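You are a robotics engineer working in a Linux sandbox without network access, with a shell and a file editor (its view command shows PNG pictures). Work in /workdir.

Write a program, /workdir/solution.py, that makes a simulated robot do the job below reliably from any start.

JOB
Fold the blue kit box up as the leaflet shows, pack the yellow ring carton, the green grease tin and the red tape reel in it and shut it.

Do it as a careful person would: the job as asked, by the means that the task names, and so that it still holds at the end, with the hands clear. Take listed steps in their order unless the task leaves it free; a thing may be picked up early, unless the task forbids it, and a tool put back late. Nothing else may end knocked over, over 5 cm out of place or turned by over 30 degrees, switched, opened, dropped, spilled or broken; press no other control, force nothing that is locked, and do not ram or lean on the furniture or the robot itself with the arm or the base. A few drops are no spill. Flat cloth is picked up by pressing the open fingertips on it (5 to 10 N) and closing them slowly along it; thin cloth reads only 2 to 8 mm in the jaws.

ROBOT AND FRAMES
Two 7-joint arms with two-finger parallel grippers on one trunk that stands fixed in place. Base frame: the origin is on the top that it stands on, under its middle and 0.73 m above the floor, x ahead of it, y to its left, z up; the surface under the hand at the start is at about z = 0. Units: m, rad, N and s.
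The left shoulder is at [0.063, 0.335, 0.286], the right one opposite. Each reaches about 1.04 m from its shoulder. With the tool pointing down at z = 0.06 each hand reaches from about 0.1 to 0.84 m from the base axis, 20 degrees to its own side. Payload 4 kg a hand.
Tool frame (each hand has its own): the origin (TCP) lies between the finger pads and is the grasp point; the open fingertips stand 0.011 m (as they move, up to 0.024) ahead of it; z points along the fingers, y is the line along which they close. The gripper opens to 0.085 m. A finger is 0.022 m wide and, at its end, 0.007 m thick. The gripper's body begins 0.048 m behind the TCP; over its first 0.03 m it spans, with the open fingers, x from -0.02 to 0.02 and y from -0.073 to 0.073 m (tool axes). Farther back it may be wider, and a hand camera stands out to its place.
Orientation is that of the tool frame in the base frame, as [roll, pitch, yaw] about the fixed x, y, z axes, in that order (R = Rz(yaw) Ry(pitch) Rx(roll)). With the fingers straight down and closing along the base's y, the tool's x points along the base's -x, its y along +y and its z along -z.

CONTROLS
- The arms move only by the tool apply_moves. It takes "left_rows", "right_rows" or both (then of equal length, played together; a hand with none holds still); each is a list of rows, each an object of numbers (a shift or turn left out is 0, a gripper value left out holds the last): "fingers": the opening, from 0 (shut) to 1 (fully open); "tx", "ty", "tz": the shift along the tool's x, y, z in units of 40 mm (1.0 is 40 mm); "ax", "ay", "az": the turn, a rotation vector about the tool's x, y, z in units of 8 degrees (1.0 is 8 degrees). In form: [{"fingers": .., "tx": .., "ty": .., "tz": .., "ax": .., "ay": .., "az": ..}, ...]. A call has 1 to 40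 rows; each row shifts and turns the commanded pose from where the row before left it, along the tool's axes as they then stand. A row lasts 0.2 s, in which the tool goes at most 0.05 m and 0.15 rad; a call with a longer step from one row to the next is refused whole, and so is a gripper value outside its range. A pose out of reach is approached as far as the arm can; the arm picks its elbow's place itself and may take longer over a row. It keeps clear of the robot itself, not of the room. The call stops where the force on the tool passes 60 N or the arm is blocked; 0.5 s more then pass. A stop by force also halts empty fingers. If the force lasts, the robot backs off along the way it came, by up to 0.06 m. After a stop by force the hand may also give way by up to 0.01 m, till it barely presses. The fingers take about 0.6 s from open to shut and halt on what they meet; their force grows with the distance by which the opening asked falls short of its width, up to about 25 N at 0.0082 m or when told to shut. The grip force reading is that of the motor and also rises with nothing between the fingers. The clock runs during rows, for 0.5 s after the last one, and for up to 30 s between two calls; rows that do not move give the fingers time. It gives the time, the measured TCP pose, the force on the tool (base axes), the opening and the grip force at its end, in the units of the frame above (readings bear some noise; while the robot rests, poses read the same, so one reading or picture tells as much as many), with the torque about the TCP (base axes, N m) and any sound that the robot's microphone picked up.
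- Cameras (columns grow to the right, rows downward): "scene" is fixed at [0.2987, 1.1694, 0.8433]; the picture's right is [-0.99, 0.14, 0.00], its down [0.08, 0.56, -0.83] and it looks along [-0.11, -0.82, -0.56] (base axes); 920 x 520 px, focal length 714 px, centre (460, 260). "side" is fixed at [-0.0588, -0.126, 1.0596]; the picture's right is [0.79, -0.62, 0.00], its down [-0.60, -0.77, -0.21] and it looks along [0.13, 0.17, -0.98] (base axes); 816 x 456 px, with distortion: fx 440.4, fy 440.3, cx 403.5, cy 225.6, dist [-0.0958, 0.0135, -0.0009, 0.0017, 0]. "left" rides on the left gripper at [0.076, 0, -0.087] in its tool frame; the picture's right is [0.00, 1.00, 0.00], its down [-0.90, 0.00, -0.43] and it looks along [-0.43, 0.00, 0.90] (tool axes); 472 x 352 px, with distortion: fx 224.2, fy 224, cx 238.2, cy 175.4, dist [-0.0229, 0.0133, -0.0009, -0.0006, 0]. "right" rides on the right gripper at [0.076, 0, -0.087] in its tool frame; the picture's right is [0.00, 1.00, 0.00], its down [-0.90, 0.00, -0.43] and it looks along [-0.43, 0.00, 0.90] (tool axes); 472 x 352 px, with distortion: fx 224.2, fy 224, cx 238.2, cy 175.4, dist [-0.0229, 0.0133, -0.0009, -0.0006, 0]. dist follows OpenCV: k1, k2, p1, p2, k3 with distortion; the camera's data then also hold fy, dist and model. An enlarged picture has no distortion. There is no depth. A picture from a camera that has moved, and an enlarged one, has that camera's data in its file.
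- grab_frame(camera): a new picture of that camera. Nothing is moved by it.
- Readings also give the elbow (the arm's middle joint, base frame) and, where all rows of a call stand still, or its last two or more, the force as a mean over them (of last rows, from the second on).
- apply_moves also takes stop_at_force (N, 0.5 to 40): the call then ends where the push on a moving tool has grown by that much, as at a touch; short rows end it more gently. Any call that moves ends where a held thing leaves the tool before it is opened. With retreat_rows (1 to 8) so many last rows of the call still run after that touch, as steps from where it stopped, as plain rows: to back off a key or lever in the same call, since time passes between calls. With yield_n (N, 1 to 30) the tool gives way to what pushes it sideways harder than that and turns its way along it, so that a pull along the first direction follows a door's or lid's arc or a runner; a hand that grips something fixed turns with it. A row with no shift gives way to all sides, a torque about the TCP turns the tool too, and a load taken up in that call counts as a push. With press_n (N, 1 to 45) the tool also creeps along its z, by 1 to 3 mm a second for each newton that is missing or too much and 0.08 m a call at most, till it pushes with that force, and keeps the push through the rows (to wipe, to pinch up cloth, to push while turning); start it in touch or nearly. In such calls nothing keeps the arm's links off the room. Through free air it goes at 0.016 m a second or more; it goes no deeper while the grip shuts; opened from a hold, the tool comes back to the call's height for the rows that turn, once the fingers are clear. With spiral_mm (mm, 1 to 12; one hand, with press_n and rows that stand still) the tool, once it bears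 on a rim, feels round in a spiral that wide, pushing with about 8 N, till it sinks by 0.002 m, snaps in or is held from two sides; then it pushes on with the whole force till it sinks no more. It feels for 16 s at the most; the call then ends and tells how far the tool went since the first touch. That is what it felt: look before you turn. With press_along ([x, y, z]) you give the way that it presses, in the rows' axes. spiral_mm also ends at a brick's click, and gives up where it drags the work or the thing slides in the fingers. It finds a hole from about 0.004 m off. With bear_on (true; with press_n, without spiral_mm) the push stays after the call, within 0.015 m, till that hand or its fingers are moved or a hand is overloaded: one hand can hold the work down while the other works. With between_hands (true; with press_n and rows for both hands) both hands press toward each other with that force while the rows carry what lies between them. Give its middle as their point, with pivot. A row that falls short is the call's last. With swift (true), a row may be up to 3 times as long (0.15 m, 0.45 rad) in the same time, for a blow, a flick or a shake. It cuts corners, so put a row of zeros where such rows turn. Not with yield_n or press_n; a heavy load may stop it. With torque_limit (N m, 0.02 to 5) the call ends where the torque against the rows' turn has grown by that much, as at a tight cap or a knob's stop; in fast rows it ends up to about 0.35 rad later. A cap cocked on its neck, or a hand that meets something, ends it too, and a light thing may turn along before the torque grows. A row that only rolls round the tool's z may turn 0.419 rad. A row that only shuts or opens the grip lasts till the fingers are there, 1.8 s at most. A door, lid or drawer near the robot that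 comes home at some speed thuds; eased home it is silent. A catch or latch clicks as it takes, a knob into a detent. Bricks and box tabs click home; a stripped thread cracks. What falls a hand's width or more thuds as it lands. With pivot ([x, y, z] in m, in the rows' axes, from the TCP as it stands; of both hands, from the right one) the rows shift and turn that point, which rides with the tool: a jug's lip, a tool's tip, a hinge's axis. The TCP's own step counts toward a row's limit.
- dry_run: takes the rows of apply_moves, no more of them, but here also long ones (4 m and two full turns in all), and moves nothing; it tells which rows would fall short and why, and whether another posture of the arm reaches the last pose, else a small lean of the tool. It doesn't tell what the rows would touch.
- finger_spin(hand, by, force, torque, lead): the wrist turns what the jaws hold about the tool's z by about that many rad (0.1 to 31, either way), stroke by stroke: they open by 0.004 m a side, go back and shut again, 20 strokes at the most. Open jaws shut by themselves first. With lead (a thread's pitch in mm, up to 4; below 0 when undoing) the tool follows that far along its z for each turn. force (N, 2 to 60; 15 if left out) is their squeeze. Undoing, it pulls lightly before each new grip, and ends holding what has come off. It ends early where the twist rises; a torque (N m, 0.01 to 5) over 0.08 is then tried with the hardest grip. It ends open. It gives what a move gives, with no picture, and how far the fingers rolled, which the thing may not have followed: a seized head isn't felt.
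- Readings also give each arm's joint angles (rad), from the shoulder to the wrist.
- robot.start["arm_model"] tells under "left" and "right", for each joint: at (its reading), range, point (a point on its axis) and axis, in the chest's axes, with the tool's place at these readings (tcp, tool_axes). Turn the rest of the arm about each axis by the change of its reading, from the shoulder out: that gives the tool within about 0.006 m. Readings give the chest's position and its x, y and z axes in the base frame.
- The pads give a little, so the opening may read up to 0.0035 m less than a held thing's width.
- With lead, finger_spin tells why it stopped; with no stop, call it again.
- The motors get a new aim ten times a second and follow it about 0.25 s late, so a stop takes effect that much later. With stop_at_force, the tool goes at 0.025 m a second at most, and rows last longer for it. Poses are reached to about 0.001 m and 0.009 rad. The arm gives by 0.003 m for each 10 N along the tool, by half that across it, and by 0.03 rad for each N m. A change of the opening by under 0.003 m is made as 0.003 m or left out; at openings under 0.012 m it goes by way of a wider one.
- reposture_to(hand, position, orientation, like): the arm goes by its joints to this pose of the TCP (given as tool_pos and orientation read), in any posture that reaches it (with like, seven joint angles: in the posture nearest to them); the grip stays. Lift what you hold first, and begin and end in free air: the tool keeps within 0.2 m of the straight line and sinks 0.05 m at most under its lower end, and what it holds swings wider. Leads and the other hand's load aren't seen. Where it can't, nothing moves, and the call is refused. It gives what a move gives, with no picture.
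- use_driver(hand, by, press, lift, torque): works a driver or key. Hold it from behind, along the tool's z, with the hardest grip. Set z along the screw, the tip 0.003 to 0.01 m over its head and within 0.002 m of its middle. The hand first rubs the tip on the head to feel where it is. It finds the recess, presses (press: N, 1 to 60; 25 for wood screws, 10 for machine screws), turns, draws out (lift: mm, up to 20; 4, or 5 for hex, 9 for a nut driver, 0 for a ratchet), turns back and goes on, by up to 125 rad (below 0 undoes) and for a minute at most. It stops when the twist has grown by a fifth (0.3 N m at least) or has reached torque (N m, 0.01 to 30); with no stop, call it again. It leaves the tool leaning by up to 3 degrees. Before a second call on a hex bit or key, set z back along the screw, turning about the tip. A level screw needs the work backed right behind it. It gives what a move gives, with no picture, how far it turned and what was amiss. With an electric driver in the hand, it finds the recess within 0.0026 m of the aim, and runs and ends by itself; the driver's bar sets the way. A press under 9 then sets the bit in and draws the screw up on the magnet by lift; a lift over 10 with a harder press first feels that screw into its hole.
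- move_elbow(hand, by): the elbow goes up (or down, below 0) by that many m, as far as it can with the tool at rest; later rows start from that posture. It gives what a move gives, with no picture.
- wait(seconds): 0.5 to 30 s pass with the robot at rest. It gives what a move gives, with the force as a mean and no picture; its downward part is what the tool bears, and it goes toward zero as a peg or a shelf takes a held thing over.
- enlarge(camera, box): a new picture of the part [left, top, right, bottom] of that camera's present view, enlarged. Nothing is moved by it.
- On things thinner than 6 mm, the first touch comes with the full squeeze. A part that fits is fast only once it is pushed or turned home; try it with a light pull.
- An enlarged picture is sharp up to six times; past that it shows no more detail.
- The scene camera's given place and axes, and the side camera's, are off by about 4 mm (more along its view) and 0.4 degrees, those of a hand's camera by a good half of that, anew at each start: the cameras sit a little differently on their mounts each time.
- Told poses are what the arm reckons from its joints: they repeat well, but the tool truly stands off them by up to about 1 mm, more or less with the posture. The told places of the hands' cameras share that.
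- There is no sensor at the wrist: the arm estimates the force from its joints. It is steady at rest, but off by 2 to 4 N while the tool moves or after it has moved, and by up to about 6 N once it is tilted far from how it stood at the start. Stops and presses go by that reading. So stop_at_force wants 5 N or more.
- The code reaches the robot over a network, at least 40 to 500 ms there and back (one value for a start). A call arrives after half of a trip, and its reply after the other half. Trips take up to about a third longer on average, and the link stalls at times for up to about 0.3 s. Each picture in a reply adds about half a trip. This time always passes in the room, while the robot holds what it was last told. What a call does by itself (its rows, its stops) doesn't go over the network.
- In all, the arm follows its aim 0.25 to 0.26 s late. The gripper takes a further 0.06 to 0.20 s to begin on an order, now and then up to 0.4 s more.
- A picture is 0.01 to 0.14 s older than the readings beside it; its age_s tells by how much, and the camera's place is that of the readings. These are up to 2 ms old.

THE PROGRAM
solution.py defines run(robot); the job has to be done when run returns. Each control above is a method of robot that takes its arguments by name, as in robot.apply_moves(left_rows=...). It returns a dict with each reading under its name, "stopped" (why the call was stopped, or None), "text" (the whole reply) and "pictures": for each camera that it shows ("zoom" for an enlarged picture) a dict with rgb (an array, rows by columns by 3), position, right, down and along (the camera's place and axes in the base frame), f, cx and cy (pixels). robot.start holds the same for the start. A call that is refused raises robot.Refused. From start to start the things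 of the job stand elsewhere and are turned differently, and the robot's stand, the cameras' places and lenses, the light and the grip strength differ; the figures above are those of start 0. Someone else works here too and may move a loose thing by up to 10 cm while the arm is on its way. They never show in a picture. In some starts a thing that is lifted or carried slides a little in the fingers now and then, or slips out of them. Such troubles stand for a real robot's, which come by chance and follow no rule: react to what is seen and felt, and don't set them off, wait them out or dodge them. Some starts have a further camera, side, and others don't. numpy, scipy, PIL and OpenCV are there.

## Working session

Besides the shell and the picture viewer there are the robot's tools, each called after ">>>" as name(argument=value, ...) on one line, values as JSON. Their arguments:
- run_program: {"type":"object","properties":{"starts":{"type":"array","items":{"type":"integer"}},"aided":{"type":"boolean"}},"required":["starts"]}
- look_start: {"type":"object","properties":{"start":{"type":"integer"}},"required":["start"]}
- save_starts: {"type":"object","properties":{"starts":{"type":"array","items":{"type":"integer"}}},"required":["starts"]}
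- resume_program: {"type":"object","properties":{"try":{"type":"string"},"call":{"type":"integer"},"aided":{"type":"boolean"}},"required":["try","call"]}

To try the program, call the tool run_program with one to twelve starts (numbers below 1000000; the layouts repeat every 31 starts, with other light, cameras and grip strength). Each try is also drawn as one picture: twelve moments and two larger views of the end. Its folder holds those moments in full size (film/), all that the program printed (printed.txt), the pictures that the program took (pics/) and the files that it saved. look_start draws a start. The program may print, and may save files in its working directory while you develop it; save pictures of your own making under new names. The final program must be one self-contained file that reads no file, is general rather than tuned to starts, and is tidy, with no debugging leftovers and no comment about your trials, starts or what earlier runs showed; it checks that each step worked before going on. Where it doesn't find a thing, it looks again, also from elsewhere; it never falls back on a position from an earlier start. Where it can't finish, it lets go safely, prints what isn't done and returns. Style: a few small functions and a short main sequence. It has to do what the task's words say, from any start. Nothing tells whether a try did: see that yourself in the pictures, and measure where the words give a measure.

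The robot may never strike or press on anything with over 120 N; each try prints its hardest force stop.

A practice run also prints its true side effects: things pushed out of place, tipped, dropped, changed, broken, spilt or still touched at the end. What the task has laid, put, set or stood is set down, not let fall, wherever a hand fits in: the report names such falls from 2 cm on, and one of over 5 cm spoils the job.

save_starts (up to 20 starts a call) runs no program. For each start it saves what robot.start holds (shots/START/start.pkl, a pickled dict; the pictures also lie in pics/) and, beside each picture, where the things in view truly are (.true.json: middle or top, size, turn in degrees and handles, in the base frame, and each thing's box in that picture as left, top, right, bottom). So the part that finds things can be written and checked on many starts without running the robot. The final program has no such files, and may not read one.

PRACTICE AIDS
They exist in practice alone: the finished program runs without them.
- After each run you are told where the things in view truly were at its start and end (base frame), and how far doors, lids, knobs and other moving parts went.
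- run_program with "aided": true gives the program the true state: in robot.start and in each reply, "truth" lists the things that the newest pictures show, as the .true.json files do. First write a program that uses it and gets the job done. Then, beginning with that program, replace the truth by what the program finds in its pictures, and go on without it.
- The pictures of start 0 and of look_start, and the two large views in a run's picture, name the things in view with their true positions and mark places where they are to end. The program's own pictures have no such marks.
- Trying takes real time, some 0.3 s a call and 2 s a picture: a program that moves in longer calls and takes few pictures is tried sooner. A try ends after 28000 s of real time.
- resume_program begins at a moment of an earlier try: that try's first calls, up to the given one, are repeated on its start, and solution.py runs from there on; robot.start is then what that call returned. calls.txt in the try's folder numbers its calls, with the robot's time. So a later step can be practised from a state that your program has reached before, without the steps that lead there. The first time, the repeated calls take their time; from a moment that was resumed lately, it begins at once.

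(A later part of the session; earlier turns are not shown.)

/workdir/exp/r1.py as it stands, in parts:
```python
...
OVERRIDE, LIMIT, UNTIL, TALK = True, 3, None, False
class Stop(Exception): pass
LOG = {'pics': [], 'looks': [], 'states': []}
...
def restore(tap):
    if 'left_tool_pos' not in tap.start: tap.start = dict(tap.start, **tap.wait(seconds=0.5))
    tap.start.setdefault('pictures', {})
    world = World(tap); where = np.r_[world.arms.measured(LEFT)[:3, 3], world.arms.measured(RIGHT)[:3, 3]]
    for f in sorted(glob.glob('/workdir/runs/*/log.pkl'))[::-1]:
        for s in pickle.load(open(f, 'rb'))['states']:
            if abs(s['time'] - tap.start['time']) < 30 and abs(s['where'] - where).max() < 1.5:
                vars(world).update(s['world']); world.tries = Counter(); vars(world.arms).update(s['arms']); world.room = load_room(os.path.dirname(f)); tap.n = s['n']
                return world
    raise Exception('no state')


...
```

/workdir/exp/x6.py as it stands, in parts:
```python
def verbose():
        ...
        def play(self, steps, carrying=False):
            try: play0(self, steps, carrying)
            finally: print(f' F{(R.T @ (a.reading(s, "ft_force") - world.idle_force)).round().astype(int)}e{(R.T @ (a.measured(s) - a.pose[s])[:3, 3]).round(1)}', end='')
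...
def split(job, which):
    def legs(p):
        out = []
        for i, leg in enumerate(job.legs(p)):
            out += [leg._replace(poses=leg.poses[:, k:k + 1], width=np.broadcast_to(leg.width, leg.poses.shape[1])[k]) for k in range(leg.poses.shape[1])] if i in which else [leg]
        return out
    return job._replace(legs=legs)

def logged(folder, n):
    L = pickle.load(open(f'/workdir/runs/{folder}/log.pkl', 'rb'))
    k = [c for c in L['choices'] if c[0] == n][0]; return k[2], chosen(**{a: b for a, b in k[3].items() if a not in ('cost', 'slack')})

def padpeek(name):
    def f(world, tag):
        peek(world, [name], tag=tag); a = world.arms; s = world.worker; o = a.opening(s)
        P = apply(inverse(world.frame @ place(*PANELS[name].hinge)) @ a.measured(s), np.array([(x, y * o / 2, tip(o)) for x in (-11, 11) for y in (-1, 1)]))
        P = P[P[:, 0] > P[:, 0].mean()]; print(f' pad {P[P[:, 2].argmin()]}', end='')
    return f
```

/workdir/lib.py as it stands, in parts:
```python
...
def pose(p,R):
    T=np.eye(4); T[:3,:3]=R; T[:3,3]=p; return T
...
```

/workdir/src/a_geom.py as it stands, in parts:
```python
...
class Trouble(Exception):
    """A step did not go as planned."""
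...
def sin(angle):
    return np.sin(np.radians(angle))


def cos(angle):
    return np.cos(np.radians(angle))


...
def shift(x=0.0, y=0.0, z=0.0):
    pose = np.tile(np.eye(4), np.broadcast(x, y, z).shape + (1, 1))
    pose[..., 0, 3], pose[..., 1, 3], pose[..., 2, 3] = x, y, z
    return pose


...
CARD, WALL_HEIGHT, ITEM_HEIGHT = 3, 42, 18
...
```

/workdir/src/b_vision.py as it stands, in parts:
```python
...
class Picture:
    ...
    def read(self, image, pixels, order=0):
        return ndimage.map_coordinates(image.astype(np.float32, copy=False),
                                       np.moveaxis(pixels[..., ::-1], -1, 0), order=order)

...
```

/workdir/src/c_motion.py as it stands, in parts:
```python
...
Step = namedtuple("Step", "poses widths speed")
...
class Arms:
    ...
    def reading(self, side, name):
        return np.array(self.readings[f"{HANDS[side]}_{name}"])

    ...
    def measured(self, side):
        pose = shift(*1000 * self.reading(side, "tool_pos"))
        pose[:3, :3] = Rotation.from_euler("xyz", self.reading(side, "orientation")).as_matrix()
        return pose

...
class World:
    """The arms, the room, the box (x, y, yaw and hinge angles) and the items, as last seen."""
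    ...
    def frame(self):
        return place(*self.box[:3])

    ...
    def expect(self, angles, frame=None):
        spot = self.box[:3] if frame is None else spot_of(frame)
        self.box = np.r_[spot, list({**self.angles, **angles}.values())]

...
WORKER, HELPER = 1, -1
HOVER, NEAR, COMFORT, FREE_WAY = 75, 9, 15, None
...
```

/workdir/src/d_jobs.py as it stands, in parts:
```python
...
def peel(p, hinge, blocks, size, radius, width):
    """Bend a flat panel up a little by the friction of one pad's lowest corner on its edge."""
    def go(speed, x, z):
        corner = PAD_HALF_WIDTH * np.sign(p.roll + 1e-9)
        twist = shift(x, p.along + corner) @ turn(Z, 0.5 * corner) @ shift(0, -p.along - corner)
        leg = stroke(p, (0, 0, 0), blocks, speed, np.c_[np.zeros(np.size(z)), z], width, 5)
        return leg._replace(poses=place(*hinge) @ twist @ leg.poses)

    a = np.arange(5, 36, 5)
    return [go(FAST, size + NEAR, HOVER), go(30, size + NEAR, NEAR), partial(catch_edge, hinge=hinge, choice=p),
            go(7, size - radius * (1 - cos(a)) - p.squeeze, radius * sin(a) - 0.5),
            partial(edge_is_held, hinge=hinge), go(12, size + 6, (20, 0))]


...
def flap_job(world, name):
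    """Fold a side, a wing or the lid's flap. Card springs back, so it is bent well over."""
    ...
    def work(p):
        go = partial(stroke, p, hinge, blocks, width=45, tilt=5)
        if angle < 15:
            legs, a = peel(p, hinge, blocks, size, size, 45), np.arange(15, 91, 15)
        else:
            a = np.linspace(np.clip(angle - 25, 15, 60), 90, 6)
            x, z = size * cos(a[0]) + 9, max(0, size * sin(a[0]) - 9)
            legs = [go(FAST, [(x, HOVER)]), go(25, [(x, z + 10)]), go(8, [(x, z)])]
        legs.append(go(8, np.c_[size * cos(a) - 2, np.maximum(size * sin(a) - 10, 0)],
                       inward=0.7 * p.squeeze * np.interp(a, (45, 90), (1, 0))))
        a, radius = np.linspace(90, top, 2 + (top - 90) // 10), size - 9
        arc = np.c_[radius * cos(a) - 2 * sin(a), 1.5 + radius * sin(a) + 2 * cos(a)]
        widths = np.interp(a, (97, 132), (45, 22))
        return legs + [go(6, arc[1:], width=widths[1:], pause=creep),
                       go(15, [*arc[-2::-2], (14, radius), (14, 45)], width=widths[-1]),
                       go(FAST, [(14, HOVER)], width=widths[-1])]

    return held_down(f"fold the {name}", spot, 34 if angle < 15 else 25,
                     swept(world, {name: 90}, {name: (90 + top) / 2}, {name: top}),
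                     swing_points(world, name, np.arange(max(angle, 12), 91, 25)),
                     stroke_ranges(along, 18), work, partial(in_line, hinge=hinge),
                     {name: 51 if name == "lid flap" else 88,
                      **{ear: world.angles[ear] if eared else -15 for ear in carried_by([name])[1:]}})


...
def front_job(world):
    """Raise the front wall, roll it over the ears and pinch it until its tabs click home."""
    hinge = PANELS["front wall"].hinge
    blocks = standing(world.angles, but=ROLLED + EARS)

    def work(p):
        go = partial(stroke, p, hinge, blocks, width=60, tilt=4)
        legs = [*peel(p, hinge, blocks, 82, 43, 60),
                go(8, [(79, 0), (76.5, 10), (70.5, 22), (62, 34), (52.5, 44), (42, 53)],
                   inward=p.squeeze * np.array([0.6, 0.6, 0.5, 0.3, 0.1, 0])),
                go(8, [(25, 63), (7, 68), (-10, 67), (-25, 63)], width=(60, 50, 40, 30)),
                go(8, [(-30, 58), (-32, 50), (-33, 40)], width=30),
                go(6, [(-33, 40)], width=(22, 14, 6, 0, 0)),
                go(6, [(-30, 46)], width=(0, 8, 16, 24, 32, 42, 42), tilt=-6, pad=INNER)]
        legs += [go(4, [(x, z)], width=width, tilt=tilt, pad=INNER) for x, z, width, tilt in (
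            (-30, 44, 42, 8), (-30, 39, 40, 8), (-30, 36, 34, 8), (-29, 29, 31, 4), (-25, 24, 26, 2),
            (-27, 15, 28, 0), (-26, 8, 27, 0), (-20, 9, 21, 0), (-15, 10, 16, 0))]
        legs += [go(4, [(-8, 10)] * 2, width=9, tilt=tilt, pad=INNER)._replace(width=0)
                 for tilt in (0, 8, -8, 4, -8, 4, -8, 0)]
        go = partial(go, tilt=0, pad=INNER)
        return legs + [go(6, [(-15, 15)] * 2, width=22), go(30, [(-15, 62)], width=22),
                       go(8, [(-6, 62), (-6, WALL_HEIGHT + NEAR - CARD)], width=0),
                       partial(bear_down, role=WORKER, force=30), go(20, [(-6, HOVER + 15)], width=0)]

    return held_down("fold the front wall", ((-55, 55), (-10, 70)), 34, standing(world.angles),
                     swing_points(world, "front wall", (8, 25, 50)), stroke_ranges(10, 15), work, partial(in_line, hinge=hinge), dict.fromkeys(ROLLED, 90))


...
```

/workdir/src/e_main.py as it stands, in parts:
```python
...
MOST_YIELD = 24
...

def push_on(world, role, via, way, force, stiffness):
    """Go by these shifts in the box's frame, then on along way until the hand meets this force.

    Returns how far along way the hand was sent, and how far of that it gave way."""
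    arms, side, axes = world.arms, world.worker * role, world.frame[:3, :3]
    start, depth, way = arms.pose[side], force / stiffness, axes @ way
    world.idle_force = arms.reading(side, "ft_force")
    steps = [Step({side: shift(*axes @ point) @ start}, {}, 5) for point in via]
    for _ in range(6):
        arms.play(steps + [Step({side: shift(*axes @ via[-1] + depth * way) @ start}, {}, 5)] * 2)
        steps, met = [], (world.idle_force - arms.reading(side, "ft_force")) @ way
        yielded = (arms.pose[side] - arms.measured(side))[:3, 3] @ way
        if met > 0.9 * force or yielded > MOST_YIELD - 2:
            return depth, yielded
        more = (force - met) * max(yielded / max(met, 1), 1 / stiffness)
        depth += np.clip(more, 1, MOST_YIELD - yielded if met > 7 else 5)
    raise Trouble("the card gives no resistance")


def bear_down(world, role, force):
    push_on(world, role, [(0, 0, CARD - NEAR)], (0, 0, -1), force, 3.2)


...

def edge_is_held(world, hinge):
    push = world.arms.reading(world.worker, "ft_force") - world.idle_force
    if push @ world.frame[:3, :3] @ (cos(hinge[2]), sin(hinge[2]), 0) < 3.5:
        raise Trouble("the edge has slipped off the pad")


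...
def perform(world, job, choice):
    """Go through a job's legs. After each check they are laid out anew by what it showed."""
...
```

```bash
cd /workdir; cat exp/x0.py exp/x6.py exp/x7.py exp/w.py exp/x8.py ch.py; python ch.py "along roll camera side squeeze hold_x hold_y hold_lean" runs/069_start5 runs/069_start11 runs/069_start14 runs/069_start15 | cut -c1-150; sed -n 24,42p runs/069_start15/calls.txt | cut -c1-220
```

```text
def peek(world, names, waits=(0,), tag='', zoom=False):
    tap = world.robot; s = ''; a = world.arms
    for t in waits:
        if t: tap.wait(seconds=t)
        tap.grab_frame(camera=HANDS[world.worker])
        if any(tap.truth[n]['at'] < tap.now for n in names): tap.grab_frame(camera=HANDS[-world.worker])
        s += ' '.join(f"{short(n)}={tap.truth[n]['now']:.0f}" for n in names) + ' | '
    B = inverse(world.frame); b = tap.truth['blue kit box']
    d = apply(B, np.array([b['centre']]) * 1000)[0, :2]
    s += f'box {d.round()} {wrap(b["yaw"] - world.box[2]):.0f}'
    for side in (world.worker, -world.worker):
        s += f' F{(B[:3, :3] @ a.reading(side, "ft_force")).round().astype(int)}e{(B[:3, :3] @ (a.measured(side) - a.pose[side])[:3, 3]).round().astype(int)}'
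    print(f'\n  {tag}', s, end='')

def with_peeks(job, at):
    def legs(p):
        out = []
        for i, leg in enumerate(job.legs(p)): out += [leg] + ([partial(at[i], tag=i)] if i in at else [])
        return out
    return job._replace(legs=legs)

def chosen(**k):
    c = one(SimpleNamespace(**k)); c.cost = c.slack = 0; return c
def verbose():
    G = globals(); play0 = Arms.play; push0 = push_on
    def push(world, role, via, way, force, stiffness):
        a = world.arms; s = world.worker * role; R = world.frame[:3, :3]
        def play(self, steps, carrying=False):
            try: play0(self, steps, carrying)
            finally: print(f' F{(R.T @ (a.reading(s, "ft_force") - world.idle_force)).round().astype(int)}e{(R.T @ (a.measured(s) - a.pose[s])[:3, 3]).round(1)}', end='')
        Arms.play = play; print('\n  push', role, end='')
        try: return push0(world, role, via, way, force, stiffness)
        finally: Arms.play = play0
    G['push_on'] = push

def split(job, which):
    def legs(p):
        out = []
        for i, leg in enumerate(job.legs(p)):
            out += [leg._replace(poses=leg.poses[:, k:k + 1], width=np.broadcast_to(leg.width, leg.poses.shape[1])[k]) for k in range(leg.poses.shape[1])] if i in which else [leg]
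        return out
    return job._replace(legs=legs)

def logged(folder, n):
    L = pickle.load(open(f'/workdir/runs/{folder}/log.pkl', 'rb'))
    k = [c for c in L['choices'] if c[0] == n][0]; return k[2], chosen(**{a: b for a, b in k[3].items() if a not in ('cost', 'slack')})

def padpeek(name):
    def f(world, tag):
        peek(world, [name], tag=tag); a = world.arms; s = world.worker; o = a.opening(s)
        P = apply(inverse(world.frame @ place(*PANELS[name].hinge)) @ a.measured(s), np.array([(x, y * o / 2, tip(o)) for x in (-11, 11) for y in (-1, 1)]))
        P = P[P[:, 0] > P[:, 0].mean()]; print(f' pad {P[P[:, 2].argmin()]}', end='')
    return f
def run0(robot):
    world = World(robot); verbose()
    name, c = logged(*WHAT); name = name[9:]; c.frame = world.frame[None, None]
    job = with_peeks(split(flap_job(world, name), (7,)), {i: padpeek(name) for i in (5, 6, 7, 8, 9, 11, 13)})
    try: perform(world, job, c)
    except Trouble as e: print(e)
COUNT = 4
def run0(robot):
    world = World(robot); verbose()
    for _ in range(COUNT):
        try: perform(world, *arrange(world, next_jobs(world)))
        except Trouble as e: print(str(e)[:80]); back_off(world)
import pickle,sys
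for f in sys.argv[2:]:
    L=pickle.load(open(f'runs/{f}/log.pkl','rb'))
    for n,t,name,c,box in L.get('choices',[]):
        if any(k in name for k in sys.argv[1].split(',')): print(f[4:],n,name[5:],box[:3].round().astype(int).tolist(),' '.join(f'{k}={v:.0f}' for k,v in c.items() if not k.endswith('-1') or 'shut' in name))
24 41.7 s grab_frame
25 48.0 s apply_moves
26 50.5 s apply_moves
27 53.0 s apply_moves
28 55.5 s apply_moves
29 57.5 s reposture_to
30 59.0 s apply_moves
31 59.2 s grab_frame
32 59.5 s grab_frame
33 61.3 s apply_moves
34 63.2 s apply_moves
35 64.3 s apply_moves
36 65.9 s apply_moves
37 68.2 s apply_moves
38 69.3 s apply_moves
39 71.5 s apply_moves
40 73.4 s apply_moves
41 75.5 s apply_moves
42 75.7 s grab_frameTraceback (most recent call last):
  File "/workdir/ch.py", line 3, in <module>
    L=pickle.load(open(f'runs/{f}/log.pkl','rb'))
                  ~~~~^^^^^^^^^^^^^^^^^^^^^^^^^^
FileNotFoundError: [Errno 2] No such file or directory: 'runs/runs/069_start5/log.pkl'
```

```bash
cd /workdir; python ch.py "side,wing" 069_start5 069_start11 069_start14 069_start15 | cut -c1-190
cat > exp/x9.py <<'E'
def run0(robot):
    world = World(robot); verbose()
    name, c = logged(*WHAT); name = name[9:]; c.frame = world.frame[None, None]
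    job = flap_job(world, name); legs0 = job.legs
    def legs(p):
        out = []
        for i, leg in enumerate(legs0(p)):
            if i == 7:
                out.append(partial(padpeek(name), tag='c'))
                for k in range(leg.poses.shape[1]): out += [leg._replace(poses=leg.poses[:, k:k + 1]), partial(padpeek(name), tag=k)]
            else: out.append(leg)
            if i == 8: return out + [stop]
        return out
    def stop(world): raise Trouble('fine')
    try: perform(world, job._replace(legs=legs), c)
    except Trouble as e: print(e)
E
echo "WHAT=('069_start15',24)" > exp/w.py; ./mk2 exp/r1.py exp/x0.py exp/x6.py exp/w.py exp/x9.py
```

```text
start5 23 the left side [329, -335, 194] side=-1 hold_x=45 hold_y=21 hold_yaw=-104 hold_lean=30 hold_sway=2 camera=-1 along=-44 roll=-8 squeeze=9
start5 43 the left side [328, -339, -167] side=-1 hold_x=45 hold_y=15 hold_yaw=87 hold_lean=-26 hold_sway=3 camera=-1 along=-30 roll=-9 squeeze=9
start5 60 the left side [325, -345, -167] side=1 hold_x=44 hold_y=-6 hold_yaw=82 hold_lean=22 hold_sway=2 camera=-1 along=15 roll=10 squeeze=9
start5 84 the right side [275, -393, -124] side=-1 hold_x=-40 hold_y=17 hold_yaw=4 hold_lean=-26 hold_sway=-7 camera=1 along=23 roll=7 squeeze=9
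start5 205 the left lid wing [340, -343, -166] side=-1 hold_x=40 hold_y=154 hold_yaw=66 hold_lean=-30 hold_sway=-17 camera=-1 along=25 roll=-3 squeeze=9
start5 225 the left lid wing [339, -347, -166] side=-1 hold_x=25 hold_y=151 hold_yaw=-53 hold_lean=30 hold_sway=-18 camera=-1 along=25 roll=-2 squeeze=9
start5 245 the left lid wing [338, -348, -166] side=-1 hold_x=40 hold_y=151 hold_yaw=66 hold_lean=-30 hold_sway=-17 camera=-1 along=25 roll=-2 squeeze=9
start11 20 the left side [228, 182, 165] side=1 hold_x=43 hold_y=48 hold_yaw=-56 hold_lean=-24 hold_sway=-4 camera=1 along=-13 roll=11 squeeze=9
start11 41 the left side [224, 184, 166] side=1 hold_x=44 hold_y=51 hold_yaw=-68 hold_lean=-21 hold_sway=-6 camera=1 along=-17 roll=7 squeeze=9
start11 58 the left side [220, 185, 167] side=-1 hold_x=2 hold_y=-24 hold_yaw=-124 hold_lean=30 hold_sway=2 camera=-1 along=-16 roll=-18 squeeze=9
start11 77 he grease tin aside [215, 187, 165] side=1 grip_yaw=-86 put_yaw=-167 lean=-0 x=346 y=501
start11 103 the right side [299, 66, -168] side=1 hold_x=-34 hold_y=-9 hold_yaw=119 hold_lean=25 hold_sway=3 camera=1 along=-22 roll=1 squeeze=9
start11 122 the right side [304, 67, -168] side=-1 hold_x=-32 hold_y=21 hold_yaw=69 hold_lean=-22 hold_sway=7 camera=1 along=38 roll=3 squeeze=9
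start11 140 the right side [304, 67, -167] side=1 hold_x=-39 hold_y=-10 hold_yaw=111 hold_lean=28 hold_sway=-2 camera=1 along=-20 roll=1 squeeze=9
start14 20 the left side [149, -143, -183] side=1 hold_x=-13 hold_y=30 hold_yaw=156 hold_lean=30 hold_sway=5 camera=1 along=38 roll=15 squeeze=9
start14 39 the left side [146, -144, 179] side=1 hold_x=-19 hold_y=53 hold_yaw=-186 hold_lean=30 hold_sway=-5 camera=1 along=14 roll=16 squeeze=9
start14 58 the left side [139, -147, 182] side=1 hold_x=-22 hold_y=44 hold_yaw=171 hold_lean=30 hold_sway=-5 camera=1 along=23 roll=14 squeeze=9
start15 24 the left side [182, 124, 183] side=1 hold_x=45 hold_y=56 hold_yaw=-40 hold_lean=-21 hold_sway=3 camera=1 along=13 roll=-3 squeeze=9
```

>>> resume_program(try="069_start15", call=24, aided=true)

```text
start 15: the program crashed; ended at 42 s after 0 calls; force stops 0; side effects: none; picture: runs/070_start15/film.png
truly, at the start (base frame, m): blue kit box middle [0.182, 0.123, 0.002], turned -177.0 degrees; yellow ring carton middle [0.303, 0.365, 0.009], turned -122.0 degrees; blue kit box inside top [0.182, 0.122, 0.003], turned -177.0 degrees; green grease tin middle [0.04, -0.179, 0.009], turned -93.0 degrees; red tape reel middle [0.27, -0.253, 0.009], turned -14.0 degrees; leaflet middle [0.524, 0.071, 0.133], turned -88.0 degrees; blue kit box left lid wing middle [0.283, -0.072, 0.002], turned to 0.0 degrees (shut 90.0, open 0.0); blue kit box left back ear middle [0.287, 0.027, 0.002], turned to 0.0 degrees (shut 90.0, open 0.0); blue kit box left front ear middle [0.279, 0.23, 0.002], turned to 0.0 degrees (shut 90.0, open 0.0); blue kit box lid middle [0.191, -0.074, 0.002], turned to 0.0 degrees (shut 90.0, open 0.0); blue kit box lid flap middle [0.195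, -0.165, 0.002], turned to 0.0 degrees (shut 90.0, open 0.0); blue kit box left side middle [0.283, 0.128, 0.002], turned to 0.0 degrees (shut 90.0, open 0.0); blue kit box back wall middle [0.187, 0.022, 0.002], turned to -0.0 degrees (shut 90.0, open 0.0); blue kit box inner wall middle [0.176, 0.27, 0.002], turned to 0.0 degrees (shut 90.0, open 0.0); blue kit box wall top middle [0.177, 0.247, 0.002], turned to 0.0 degrees (shut 90.0, open 0.0); blue kit box front wall middle [0.178, 0.224, 0.002], turned to -0.0 degrees (shut 90.0, open 0.0)
truly, at the end (base frame, m): blue kit box middle [0.182, 0.123, 0.002], turned -177.0 degrees; yellow ring carton middle [0.303, 0.365, 0.009], turned -122.0 degrees; blue kit box inside top [0.182, 0.122, 0.003], turned -177.0 degrees; green grease tin middle [0.04, -0.179, 0.009], turned -93.0 degrees; red tape reel middle [0.27, -0.253, 0.009], turned -14.0 degrees; blue kit box left lid wing middle [0.283, -0.072, 0.002], turned to 0.0 degrees (shut 90.0, open 0.0); blue kit box lid flap middle [0.195, -0.165, 0.002], turned to 0.0 degrees (shut 90.0, open 0.0); blue kit box lid middle [0.191, -0.074, 0.002], turned to 0.0 degrees (shut 90.0, open 0.0); blue kit box front wall middle [0.178, 0.224, 0.002], turned to -0.0 degrees (shut 90.0, open 0.0); blue kit box wall top middle [0.177, 0.247, 0.002], turned to 0.0 degrees (shut 90.0, open 0.0); blue kit box left side middle [0.283, 0.128, 0.002], turned to 0.0 degrees (shut 90.0, open 0.0); blue kit box left back ear middle [0.287, 0.027, 0.002], turned to 0.0 degrees (shut 90.0, open 0.0); blue kit box inner wall middle [0.176, 0.27, 0.002], turned to 0.0 degrees (shut 90.0, open 0.0); blue kit box right side middle [0.081, 0.119, 0.002], turned to 0.0 degrees (shut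 90.0, open 0.0); blue kit box left front ear middle [0.279, 0.23, 0.002], turned to 0.0 degrees (shut 90.0, open 0.0); blue kit box right front ear middle [0.077, 0.221, 0.002], turned to 0.0 degrees (shut 90.0, open 0.0)
truly, parts that move: blue kit box left lid wing turns from 90 (shut) to 0 (open) degrees: 0 at the start, 0 to 0 on the way, 0 at the end; blue kit box left back ear turns from 90 (shut) to 0 (open) degrees: 0 at the start, 0 to 0 on the way, 0 at the end; blue kit box left front ear turns from 90 (shut) to 0 (open) degrees: 0 at the start, 0 to 0 on the way, 0 at the end; blue kit box lid turns from 90 (shut) to 0 (open) degrees: 0 at the start, 0 to 0 on the way, 0 at the end; blue kit box lid flap turns from 90 (shut) to 0 (open) degrees: 0 at the start, 0 to 0 on the way, 0 at the end; blue kit box left side turns from 90 (shut) to 0 (open) degrees: 0 at the start, 0 to 0 on the way, 0 at the end; blue kit box back wall turns from 90 (shut) to 0 (open) degrees: -0 at the start, -0 to -0 on the way, -0 at the end; blue kit box inner wall turns from 90 (shut) to 0 (open) degrees: 0 at the start, 0 to 0 on the way, 0 at the end
[24 42s] left side L0/0end 42s cpu 2
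Traceback (most recent call last):
  File "solution.py", line 1918, in run
    try: run0(tap)
         ~~~~^^^^^
  File "solution.py", line 1989, in run0
    try: perform(world, job._replace(legs=legs), c)
         ~~~~~~~^^^^^^^^^^^^^^^^^^^^^^^^^^^^^^^^^^^
  File "solution.py", line 1875, in perf
    try: perform0(world, job, c)
         ~~~~~~~~^^^^^^^^^^^^^^^
  File "solution.py", line 1686, in perform
    travel(world, *starts(world, job, choice))
                   ~~~~~~^^^^^^^^^^^^^^^^^^^^
  File "solution.py", line 1081, in starts
    hands = {int(choice.side[0, 0]) * role: track for role, track in tracks(job.legs(choice)).items()}
                                                                     ~~~~~~^^^^^^^^^^^^^^^^^^
  File "solution.py", line 876, in tracks
    widths=np.concatenate([np.broadcast_to(leg.width, leg.poses.shape[1]) for leg in own]),
                           ~~~~~~~~~~~~~~~^^^^^^^^^^^^^^^^^^^^^^^^^^^^^^^
ValueError: operands could not be broadcast together with remapped shapes [original->remapped]: (7,)  and requested shape (1,)
```

```bash
cd /workdir; sed -i 's/leg._replace(poses=leg.poses\[:, k:k + 1\]), partial/leg._replace(poses=leg.poses[:, k:k + 1], width=45), partial/' exp/x9.py; ./mk2 exp/r1.py exp/x0.py exp/x6.py exp/w.py exp/x9.py
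```

```text
(no output)
```

>>> resume_program(try="069_start15", call=24, aided=true)

```text
start 15: the program ran to its end; ended at 76 s after 29 calls; force stops 0; side effects: kit box is still touched; picture: runs/071_start15/film.png
truly, at the start (base frame, m): blue kit box middle [0.182, 0.123, 0.002], turned -177.0 degrees; yellow ring carton middle [0.303, 0.365, 0.009], turned -122.0 degrees; blue kit box inside top [0.182, 0.122, 0.003], turned -177.0 degrees; green grease tin middle [0.04, -0.179, 0.009], turned -93.0 degrees; red tape reel middle [0.27, -0.253, 0.009], turned -14.0 degrees; leaflet middle [0.524, 0.071, 0.133], turned -88.0 degrees; blue kit box left lid wing middle [0.283, -0.072, 0.002], turned to 0.0 degrees (shut 90.0, open 0.0); blue kit box left back ear middle [0.287, 0.027, 0.002], turned to 0.0 degrees (shut 90.0, open 0.0); blue kit box left front ear middle [0.279, 0.23, 0.002], turned to 0.0 degrees (shut 90.0, open 0.0); blue kit box lid middle [0.191, -0.074, 0.002], turned to 0.0 degrees (shut 90.0, open 0.0); blue kit box lid flap middle [0.195, -0.165, 0.002], turned to 0.0 degrees (shut 90.0, open 0.0); blue kit box left side middle [0.283, 0.128, 0.002], turned to 0.0 degrees (shut 90.0, open 0.0); blue kit box back wall middle [0.187, 0.022, 0.002], turned to -0.0 degrees (shut 90.0, open 0.0); blue kit box inner wall middle [0.176, 0.27, 0.002], turned to 0.0 degrees (shut 90.0, open 0.0); blue kit box wall top middle [0.177, 0.247, 0.002], turned to 0.0 degrees (shut 90.0, open 0.0); blue kit box front wall middle [0.178, 0.224, 0.002], turned to -0.0 degrees (shut 90.0, open 0.0)
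truly, at the end (base frame, m): blue kit box middle [0.18, 0.124, 0.001], turned -177.0 degrees; yellow ring carton middle [0.303, 0.365, 0.009], turned -122.0 degrees; blue kit box inside top [0.18, 0.122, 0.003], turned -177.0 degrees; green grease tin middle [0.04, -0.179, 0.009], turned -93.0 degrees; red tape reel middle [0.27, -0.253, 0.009], turned -14.0 degrees; blue kit box left side middle [0.281, 0.129, 0.003], turned to 4.2 degrees (shut 90.0, open 0.0); blue kit box back wall middle [0.185, 0.023, 0.001], turned to 0.3 degrees (shut 90.0, open 0.0); blue kit box right back ear middle [0.085, 0.018, 0.002], turned to 0.6 degrees (shut 90.0, open 0.0); blue kit box right side middle [0.079, 0.119, 0.002], turned to 0.2 degrees (shut 90.0, open 0.0); blue kit box left front ear middle [0.276, 0.232, 0.003], turned to -0.0 degrees (shut 90.0, open 0.0); blue kit box left back ear middle [0.286, 0.029, 0.003], turned to 0.1 degrees (shut 90.0, open 0.0); blue kit box front wall middle [0.175, 0.225, 0.002], turned to -0.0 degrees (shut 90.0, open 0.0); blue kit box lid middle [0.19, -0.073, 0.002], turned to -0.1 degrees (shut 90.0, open 0.0); blue kit box wall top middle [0.174, 0.248, 0.002], turned to -0.0 degrees (shut 90.0, open 0.0); blue kit box right lid wing middle [0.099, -0.08, 0.002], turned to -0.0 degrees (shut 90.0, open 0.0); blue kit box inner wall middle [0.173, 0.27, 0.002], turned to -0.0 degrees (shut 90.0, open 0.0)
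truly, parts that move: blue kit box left lid wing turns from 90 (shut) to 0 (open) degrees: 0 at the start, 0 to 0 on the way, 0 at the end; blue kit box left back ear turns from 90 (shut) to 0 (open) degrees: 0 at the start, 0 to 0.1 on the way, 0.1 at the end; blue kit box left front ear turns from 90 (shut) to 0 (open) degrees: 0 at the start, 0 to 0 on the way, -0 at the end; blue kit box lid turns from 90 (shut) to 0 (open) degrees: 0 at the start, -0.1 to 0 on the way, -0.1 at the end; blue kit box lid flap turns from 90 (shut) to 0 (open) degrees: 0 at the start, 0 to 0 on the way, 0 at the end; blue kit box left side turns from 90 (shut) to 0 (open) degrees: 0 at the start, 0 to 20 on the way, 4.2 at the end; blue kit box back wall turns from 90 (shut) to 0 (open) degrees: -0 at the start, -0 to 0.3 on the way, 0.3 at the end; blue kit box inner wall turns from 90 (shut) to 0 (open) degrees: 0 at the start, 0 to 0 on the way, -0 at the end
[24 42s] left side L0/0
  push -1 F[ 2  7 23]e[-0.3  0.1  9.3] F[ 3  9 33]e[-0.3  0.1 13.4]
  push 1 F[-11  -2   3]e[-5.5  0.9  2.6] F[-14  -3   3]e[-7.4  1.   2.9] F[-16  -5   3]e[-8.1  1.2  2.6]
  c ls=0 | box [-2.  2.] -1 F[-14  -4   3]e[-8  1  3] F[ 4  6 35]e[ 0  0 13] pad [39.7  1.  -0.2]
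  0 ls=7 | box [-1.  1.] 0 F[-13  -3  -2]e[-7  0  1] F[ 4  6 35]e[ 0  0 13] pad [38.6  1.9  4.4]
  1 ls=11 | box [-1.  1.] 0 F[-13  -3  -3]e[-7  0  0] F[ 5  5 35]e[ 1  0 13] pad [37.7  2.2  7.4]
  2 ls=15 | box [0. 1.] 0 F[-12  -3  -4]e[-7  0  0] F[ 5  5 34]e[ 1  0 13] pad [36.3  2.  10.2]
  3 ls=20 | box [0. 1.] 0 F[-12  -2  -4]e[-6  0  0] F[ 5  5 35]e[ 1  0 13] pad [34.7  2.  13.9]
  4 ls=4 | box [0. 1.] 0 F[0 0 0]e[0 0 0] F[ 6  5 35]e[ 1  0 13] pad [25.6  1.8 16.4]
  5 ls=4 | box [0. 1.] 0 F[ 0  0 -2]e[0 0 1] F[ 6  5 35]e[ 1  0 13] pad [24.3  2.  19.6]
  6 ls=4 | box [0. 1.] 0 F[ 1  1 -1]e[1 0 0] F[ 6  5 34]e[ 1  0 13] pad [22.1  2.2 22. ] the edge has slipped off the pad
end 76s cpu 2
```

```bash
cd /workdir; python - <<'E'
s=open('src/e_main.py').read()
old=s[s.index("def push_on("):s.index("def edge_is_held")]
new='''def push_on(world, role, via, way, force):
    """Go by these shifts in the box's frame, then on along way until the hand meets this force.

    Returns how far along way the hand was sent, and how far of that it gave way."""
    arms, side, axes = world.arms, world.worker * role, world.frame[:3, :3]
    start, depth, way = arms.pose[side], 7, axes @ way
    world.idle_force = arms.reading(side, "ft_force")
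    steps = [Step({side: shift(*axes @ point) @ start}, {}, 5) for point in via]
    for _ in range(6):
        arms.play(steps + [Step({side: shift(*axes @ via[-1] + depth * way) @ start}, {}, 5)] * 2)
        steps, met = [], (world.idle_force - arms.reading(side, "ft_force")) @ way
        yielded = (arms.pose[side] - arms.measured(side))[:3, 3] @ way
        if met > 0.92 * force or yielded > MOST_YIELD - 2:
            return depth, yielded
        depth += np.clip((force - met) * yielded / met, 1, MOST_YIELD - yielded) if met > 6 else 5
    raise Trouble("the card gives no resistance")


def bear_down(world, role, force):
    push_on(world, role, [(0, 0, CARD - NEAR)], (0, 0, -1), force)


def catch_edge(world, hinge, choice):
    """Run the pad along the table against a flat panel's edge, which also shows where that is."""
    out = np.array([cos(hinge[2]), sin(hinge[2]), 0])
    on_table = np.array([0, 0, -NEAR - 2])
    depth, yielded = push_on(world, WORKER, [on_table, on_table - NEAR * out], (0, 0, -0.12) - out, 24)
    beyond = np.clip(depth - yielded - 1, -5, 12)
    world.expect({}, world.frame @ shift(*-beyond * out))
    choice.squeeze = depth - beyond


'''
s=s.replace(old,new); open('src/e_main.py','w').write(s)
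s=open('src/d_jobs.py').read()
s=s.replace("spot, 34 if angle < 15 else 25,","spot, 40 if angle < 15 else 25,").replace("(-10, 70)), 34,","(-10, 70)), 40,")
s=s.replace("size - radius * (1 - cos(a)) - p.squeeze,","size - radius * (1 - cos(a)) - p.squeeze - a / 20,")
s=s.replace("inward=0.7 * p.squeeze * np.interp","inward=0.5 * p.squeeze * np.interp").replace("np.array([0.6, 0.6, 0.5, 0.3, 0.1, 0])","np.array([0.4, 0.4, 0.35, 0.2, 0.07, 0])")
open('src/d_jobs.py','w').write(s)
s=open('exp/r1.py').read()
s=s.replace("tap.n = s['n']\n","tap.n = s['n']; LOG['from'] = (os.path.dirname(f).split('/')[-1], s['n'])\n")
s=s.replace("[::-1]:\n        for s in pickle","[::-1]:\n        if 'from' in pickle.load(open(f, 'rb')) and ORIGINAL: continue\n        for s in pickle").replace("class Stop(","ORIGINAL = False\nclass Stop(")
open('exp/r1.py','w').write(s)
s=open('exp/x6.py').read()
s=s.replace(", force, stiffness)",", force)")
open('exp/x6.py','w').write(s)
E
cat > exp/x9.py <<'E'
ORIGINAL = True
def run0(robot):
    world = World(robot); verbose()
    name, c = logged(*LOG['from']); name = name[9:]; c.frame = world.frame[None, None]
    job = flap_job(world, name); legs0 = job.legs
    def legs(p):
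        out = []
        for i, leg in enumerate(legs0(p)):
            if i == 7: out += [leg, partial(padpeek(name), tag='top')]
            else: out.append(leg)
            if i == 9: out.append(partial(padpeek(name), tag='rest'))
        return out
    try: perform(world, job._replace(legs=legs), c)
    except Trouble as e: print(e)
E
rm -rf runs/070_start15 runs/071_start15; ./mk2 exp/r1.py exp/x0.py exp/x6.py exp/x9.py
```

```text
(no output)
```

>>> resume_program(try="069_start14", call=20, aided=true)

```text
start 14: the program ran to its end; ended at 55 s after 20 calls; force stops 0; side effects: kit box is still touched; picture: runs/072_start14/film.png
truly, at the start (base frame, m): blue kit box middle [0.15, -0.143, 0.002], turned 176.0 degrees; yellow ring carton middle [0.14, 0.153, 0.009], turned -41.0 degrees; blue kit box inside top [0.15, -0.144, 0.003], turned 176.0 degrees; green grease tin middle [0.098, -0.57, 0.009], turned 134.0 degrees; red tape reel middle [-0.002, -0.47, 0.009], turned -51.0 degrees; leaflet middle [0.445, -0.283, 0.133], turned -97.0 degrees; blue kit box left lid wing middle [0.229, -0.348, 0.002], turned to 0.0 degrees (shut 90.0, open 0.0); blue kit box left front ear middle [0.257, -0.047, 0.002], turned to 0.0 degrees (shut 90.0, open 0.0); blue kit box lid flap middle [0.132, -0.431, 0.002], turned to 0.0 degrees (shut 90.0, open 0.0); blue kit box left back ear middle [0.244, -0.249, 0.002], turned to 0.0 degrees (shut 90.0, open 0.0); blue kit box left side middle [0.251, -0.149, 0.002], turned to 0.0 degrees (shut 90.0, open 0.0); blue kit box lid middle [0.138, -0.339, 0.002], turned to 0.0 degrees (shut 90.0, open 0.0)
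truly, at the end (base frame, m): blue kit box middle [0.134, -0.149, 0.001], turned -176.0 degrees; yellow ring carton middle [0.14, 0.153, 0.009], turned -41.0 degrees; blue kit box inside top [0.134, -0.151, 0.003], turned -176.0 degrees; green grease tin middle [0.098, -0.57, 0.009], turned 134.0 degrees; red tape reel middle [-0.002, -0.47, 0.009], turned -51.0 degrees; blue kit box left side middle [0.235, -0.143, 0.002], turned to 0.7 degrees (shut 90.0, open 0.0); blue kit box left front ear middle [0.228, -0.041, 0.002], turned to 0.0 degrees (shut 90.0, open 0.0); blue kit box back wall middle [0.14, -0.251, 0.001], turned to 0.2 degrees (shut 90.0, open 0.0); blue kit box left back ear middle [0.241, -0.244, 0.002], turned to 1.2 degrees (shut 90.0, open 0.0); blue kit box front wall middle [0.128, -0.048, 0.002], turned to 0.0 degrees (shut 90.0, open 0.0); blue kit box wall top middle [0.126, -0.026, 0.002], turned to -0.0 degrees (shut 90.0, open 0.0); blue kit box inner wall middle [0.125, -0.003, 0.002], turned to -0.0 degrees (shut 90.0, open 0.0); blue kit box right side middle [0.033, -0.156, 0.002], turned to 0.1 degrees (shut 90.0, open 0.0); blue kit box right back ear middle [0.039, -0.256, 0.002], turned to 0.2 degrees (shut 90.0, open 0.0); blue kit box lid middle [0.146, -0.346, 0.002], turned to -0.1 degrees (shut 90.0, open 0.0); blue kit box left lid wing middle [0.238, -0.343, 0.002], turned to -0.0 degrees (shut 90.0, open 0.0)
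truly, parts that move: blue kit box left lid wing turns from 90 (shut) to 0 (open) degrees: 0 at the start, 0 to 0 on the way, -0 at the end; blue kit box left front ear turns from 90 (shut) to 0 (open) degrees: 0 at the start, 0 to 0 on the way, 0 at the end; blue kit box lid flap turns from 90 (shut) to 0 (open) degrees: 0 at the start, 0 to 0 on the way, 0 at the end; blue kit box left back ear turns from 90 (shut) to 0 (open) degrees: 0 at the start, 0 to 1.2 on the way, 1.2 at the end; blue kit box left side turns from 90 (shut) to 0 (open) degrees: 0 at the start, 0 to 0.7 on the way, 0.7 at the end; blue kit box lid turns from 90 (shut) to 0 (open) degrees: 0 at the start, -0.3 to 0 on the way, -0.1 at the end; blue kit box front wall turns from 90 (shut) to 0 (open) degrees: -0 at the start, -0 to -0 on the way, 0 at the end; blue kit box wall top turns from 90 (shut) to 0 (open) degrees: 0 at the start, 0 to 0 on the way, -0 at the end
[20 28s] left side L0/0
  push -1 F[-2  1 20]e[-0.2 -0.1  5.7] F[-4  1 35]e[-0.2  0.  11.4] F[-4  1 39]e[-0.2  0.  12.8]
  push 1 F[-5  0  5]e[-4.9  0.3  2.6] F[-11   1   3]e[-8.8  0.3  2.8] F[-14  -3   6]e[-13.   -1.1   4. ] F[-19  -5   7]e[-16.4  -2.    5.1] F[-21  -6   8]e[-18.1  -2.1   5.3] F[-22  -7   9]e[-18.6  -2.2   5.5]
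  top ls=1 | box [4. 7.] 7 F[ 0  1 -1]e[0 0 0] F[ 5  7 40]e[ 7  3 12] pad [ 5.3 48.6 22.1] the edge has slipped off the pad
end 55s cpu 3
```

>>> resume_program(try="069_start11", call=103, aided=true)

```text
start 11: the program ran to its end; ended at 272 s after 25 calls; force stops 0; side effects: none; picture: runs/073_start11/film.png
truly, at the start (base frame, m): blue kit box middle [0.229, 0.183, 0.002], turned 165.0 degrees; yellow ring carton middle [0.18, 0.537, 0.009], turned 111.0 degrees; blue kit box inside top [0.229, 0.181, 0.003], turned 165.0 degrees; green grease tin middle [0.291, -0.16, 0.009], turned -126.0 degrees; red tape reel middle [0.099, -0.174, 0.009], turned 41.0 degrees; blue kit box left back ear middle [0.3, 0.059, 0.002], turned to 0.0 degrees (shut 90.0, open 0.0); blue kit box left lid wing middle [0.266, -0.034, 0.002], turned to 0.0 degrees (shut 90.0, open 0.0); blue kit box left side middle [0.327, 0.156, 0.002], turned to 0.0 degrees (shut 90.0, open 0.0); leaflet middle [0.503, 0.247, 0.133], turned -87.0 degrees; blue kit box back wall middle [0.203, 0.085, 0.002], turned to -0.0 degrees (shut 90.0, open 0.0); blue kit box lid middle [0.178, -0.007, 0.002], turned to 0.0 degrees (shut 90.0, open 0.0); blue kit box left front ear middle [0.354, 0.255, 0.002], turned to 0.0 degrees (shut 90.0, open 0.0); blue kit box lid flap middle [0.154, -0.096, 0.002], turned to 0.0 degrees (shut 90.0, open 0.0); blue kit box inner wall middle [0.268, 0.324, 0.002], turned to 0.0 degrees (shut 90.0, open 0.0); blue kit box wall top middle [0.262, 0.303, 0.002], turned to 0.0 degrees (shut 90.0, open 0.0); blue kit box right lid wing middle [0.089, 0.014, 0.002], turned to 0.0 degrees (shut 90.0, open 0.0)
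truly, at the end (base frame, m): blue kit box middle [0.307, 0.07, 0.002], turned -168.0 degrees; yellow ring carton middle [0.18, 0.537, 0.009], turned 111.0 degrees; blue kit box inside top [0.307, 0.068, 0.003], turned -168.0 degrees; green grease tin middle [0.346, 0.504, 0.009], turned 78.0 degrees; red tape reel middle [0.099, -0.174, 0.009], turned 41.0 degrees; blue kit box right side middle [0.226, 0.052, 0.021], turned to 86.9 degrees (shut 90.0, open 0.0); blue kit box left side middle [0.387, 0.087, 0.021], turned to 88.3 degrees (shut 90.0, open 0.0); blue kit box right front ear middle [0.19, 0.143, 0.02], turned to -38.5 degrees (shut 90.0, open 0.0); blue kit box left back ear middle [0.419, -0.006, 0.021], turned to -29.5 degrees (shut 90.0, open 0.0); blue kit box left front ear middle [0.377, 0.187, 0.021], turned to -29.5 degrees (shut 90.0, open 0.0); blue kit box right back ear middle [0.233, -0.045, 0.02], turned to -38.5 degrees (shut 90.0, open 0.0); blue kit box back wall middle [0.329, -0.029, 0.002], turned to -0.0 degrees (shut 90.0, open 0.0); blue kit box front wall middle [0.285, 0.169, 0.002], turned to 0.2 degrees (shut 90.0, open 0.0); blue kit box wall top middle [0.28, 0.191, 0.002], turned to -0.0 degrees (shut 90.0, open 0.0); blue kit box inner wall middle [0.275, 0.213, 0.002], turned to -0.0 degrees (shut 90.0, open 0.0); blue kit box lid middle [0.349, -0.123, 0.002], turned to 0.0 degrees (shut 90.0, open 0.0)
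truly, parts that move: blue kit box left back ear turns from 90 (shut) to 0 (open) degrees: 0 at the start, -34.3 to 0.2 on the way, -29.5 at the end; blue kit box left lid wing turns from 90 (shut) to 0 (open) degrees: 0 at the start, 0 to 0 on the way, 0 at the end; blue kit box left side turns from 90 (shut) to 0 (open) degrees: 0 at the start, 0 to 148.2 on the way, 88.3 at the end; blue kit box back wall turns from 90 (shut) to 0 (open) degrees: -0 at the start, -0 to 0.3 on the way, -0 at the end; blue kit box lid turns from 90 (shut) to 0 (open) degrees: 0 at the start, -0.2 to 0 on the way, 0 at the end; blue kit box left front ear turns from 90 (shut) to 0 (open) degrees: 0 at the start, -34.4 to 0 on the way, -29.5 at the end; blue kit box lid flap turns from 90 (shut) to 0 (open) degrees: 0 at the start, 0 to 0 on the way, -0 at the end; blue kit box inner wall turns from 90 (shut) to 0 (open) degrees: 0 at the start, 0 to 0 on the way, -0 at the end
[103 221s] right side L0/0
  push -1 F[ 2  3 12]e[ 0.  -1.3  5.5] F[ 7  8 35]e[-0.1 -1.4 17.4] F[ 8  9 41]e[-0.2 -1.4 19.8]
  push 1 F[ 9 -1  8]e[3.7 0.2 2.4] F[16 -2  8]e[6.5 0.2 2.4] F[19 -2 11]e[7.5 0.4 2.7] F[20 -2 11]e[8.5 0.2 2.7] F[21 -3 12]e[8.6 0.2 2.7]
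  top rs=37 | box [-2. -3.] 0 F[17 -2  6]e[ 7 -1  0] F[-1  4 36]e[-8 -4 20] pad [ 29.7 -11.6  22.9]
  rest rs=15 | box [-2. -3.] 0 F[0 0 2]e[0 0 0] F[-2  4 36]e[-8 -4 20] pad [ 45.1 -11.2   0.3] > rs=87 mv2 
end 271s cpu 10
```

>>> resume_program(try="069_start5", call=205, aided=true)

```text
start 5: the program ran to its end; ended at 514 s after 15 calls; force stops 1, the hardest at 60 N; side effects: kit box lid is still touched; kit box left dust is still touched; picture: runs/074_start5/film.png
truly, at the start (base frame, m): blue kit box middle [0.328, -0.334, 0.002], turned -166.0 degrees; yellow ring carton middle [0.131, -0.06, 0.009], turned 167.0 degrees; blue kit box inside top [0.328, -0.336, 0.003], turned -166.0 degrees; green grease tin middle [0.609, -0.382, 0.009], turned -56.0 degrees; red tape reel middle [0.568, -0.585, 0.009], turned -146.0 degrees; leaflet middle [0.443, -0.052, 0.133], turned -57.0 degrees; blue kit box lid middle [0.375, -0.526, 0.002], turned to 0.0 degrees (shut 90.0, open 0.0); blue kit box lid flap middle [0.397, -0.615, 0.002], turned to 0.0 degrees (shut 90.0, open 0.0); blue kit box left lid wing middle [0.465, -0.506, 0.002], turned to 0.0 degrees (shut 90.0, open 0.0); blue kit box inner wall middle [0.292, -0.192, 0.002], turned to 0.0 degrees (shut 90.0, open 0.0); blue kit box left front ear middle [0.401, -0.211, 0.002], turned to 0.0 degrees (shut 90.0, open 0.0); blue kit box right lid wing middle [0.286, -0.55, 0.002], turned to 0.0 degrees (shut 90.0, open 0.0); blue kit box back wall middle [0.352, -0.433, 0.002], turned to -0.0 degrees (shut 90.0, open 0.0); blue kit box wall top middle [0.298, -0.214, 0.002], turned to 0.0 degrees (shut 90.0, open 0.0); blue kit box left back ear middle [0.45, -0.408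, 0.002], turned to 0.0 degrees (shut 90.0, open 0.0); blue kit box front wall middle [0.303, -0.236, 0.002], turned to -0.0 degrees (shut 90.0, open 0.0)
truly, at the end (base frame, m): blue kit box middle [0.324, -0.351, 0.002], turned -168.0 degrees; yellow ring carton middle [0.131, -0.06, 0.009], turned 167.0 degrees; blue kit box inside top [0.324, -0.353, 0.003], turned -168.0 degrees; green grease tin middle [0.609, -0.382, 0.009], turned -56.0 degrees; red tape reel middle [0.568, -0.585, 0.009], turned -146.0 degrees; blue kit box left lid wing middle [0.453, -0.529, 0.002], turned to 0.3 degrees (shut 90.0, open 0.0); blue kit box back wall middle [0.344, -0.451, 0.002], turned to -0.1 degrees (shut 90.0, open 0.0); blue kit box lid middle [0.363, -0.545, 0.001], turned to 0.1 degrees (shut 90.0, open 0.0); blue kit box right back ear middle [0.281, -0.44, 0.021], turned to 88.8 degrees (shut 90.0, open 0.0); blue kit box right lid wing middle [0.274, -0.565, 0.002], turned to 0.6 degrees (shut 90.0, open 0.0); blue kit box left back ear middle [0.398, -0.417, 0.021], turned to 88.9 degrees (shut 90.0, open 0.0); blue kit box lid flap middle [0.381, -0.634, 0.002], turned to 0.7 degrees (shut 90.0, open 0.0); blue kit box right side middle [0.244, -0.368, 0.021], turned to 89.7 degrees (shut 90.0, open 0.0); blue kit box left side middle [0.404, -0.335, 0.021], turned to 89.6 degrees (shut 90.0, open 0.0); blue kit box inner wall middle [0.309, -0.278, 0.021], turned to 85.4 degrees (shut 90.0, open 0.0); blue kit box wall top middle [0.308, -0.274, 0.04], turned to 93.6 degrees (shut 90.0, open 0.0)
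truly, parts that move: blue kit box lid turns from 90 (shut) to 0 (open) degrees: 0 at the start, -0.3 to 0.2 on the way, 0.1 at the end; blue kit box lid flap turns from 90 (shut) to 0 (open) degrees: 0 at the start, 0 to 0.7 on the way, 0.7 at the end; blue kit box left lid wing turns from 90 (shut) to 0 (open) degrees: 0 at the start, 0 to 0.3 on the way, 0.3 at the end; blue kit box inner wall turns from 90 (shut) to 0 (open) degrees: 0 at the start, 0 to 104.4 on the way, 85.4 at the end; blue kit box left front ear turns from 90 (shut) to 0 (open) degrees: 0 at the start, -27.3 to 90.6 on the way, 89.5 at the end; blue kit box right lid wing turns from 90 (shut) to 0 (open) degrees: 0 at the start, 0 to 0.6 on the way, 0.6 at the end; blue kit box back wall turns from 90 (shut) to 0 (open) degrees: -0 at the start, -0.2 to 0.8 on the way, -0.1 at the end; blue kit box wall top turns from 90 (shut) to 0 (open) degrees: 0 at the start, 0 to 93.6 on the way, 93.6 at the end
[205 488s] left lid wing R0/0
  push -1 F[ 0 -3  8]e[0.4 1.3 4.8] F[  1 -10  22]e[ 0.2  5.4 23.4]
  push 1 F[-7 -1  3]e[-5.7  2.   2.4] F[-15   3   1]e[-11.4   4.2   3.6] F[-16   4   2]e[-13.7   4.9   4.3] F[-18   3   2]e[-14.3   5.6   5. ] F[-18   4   5]e[-14.3   6.2   5.5] F[-18   4   6]e[-14.7   5.8   6. ] the card gives no resistance
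end 514s cpu 3
```

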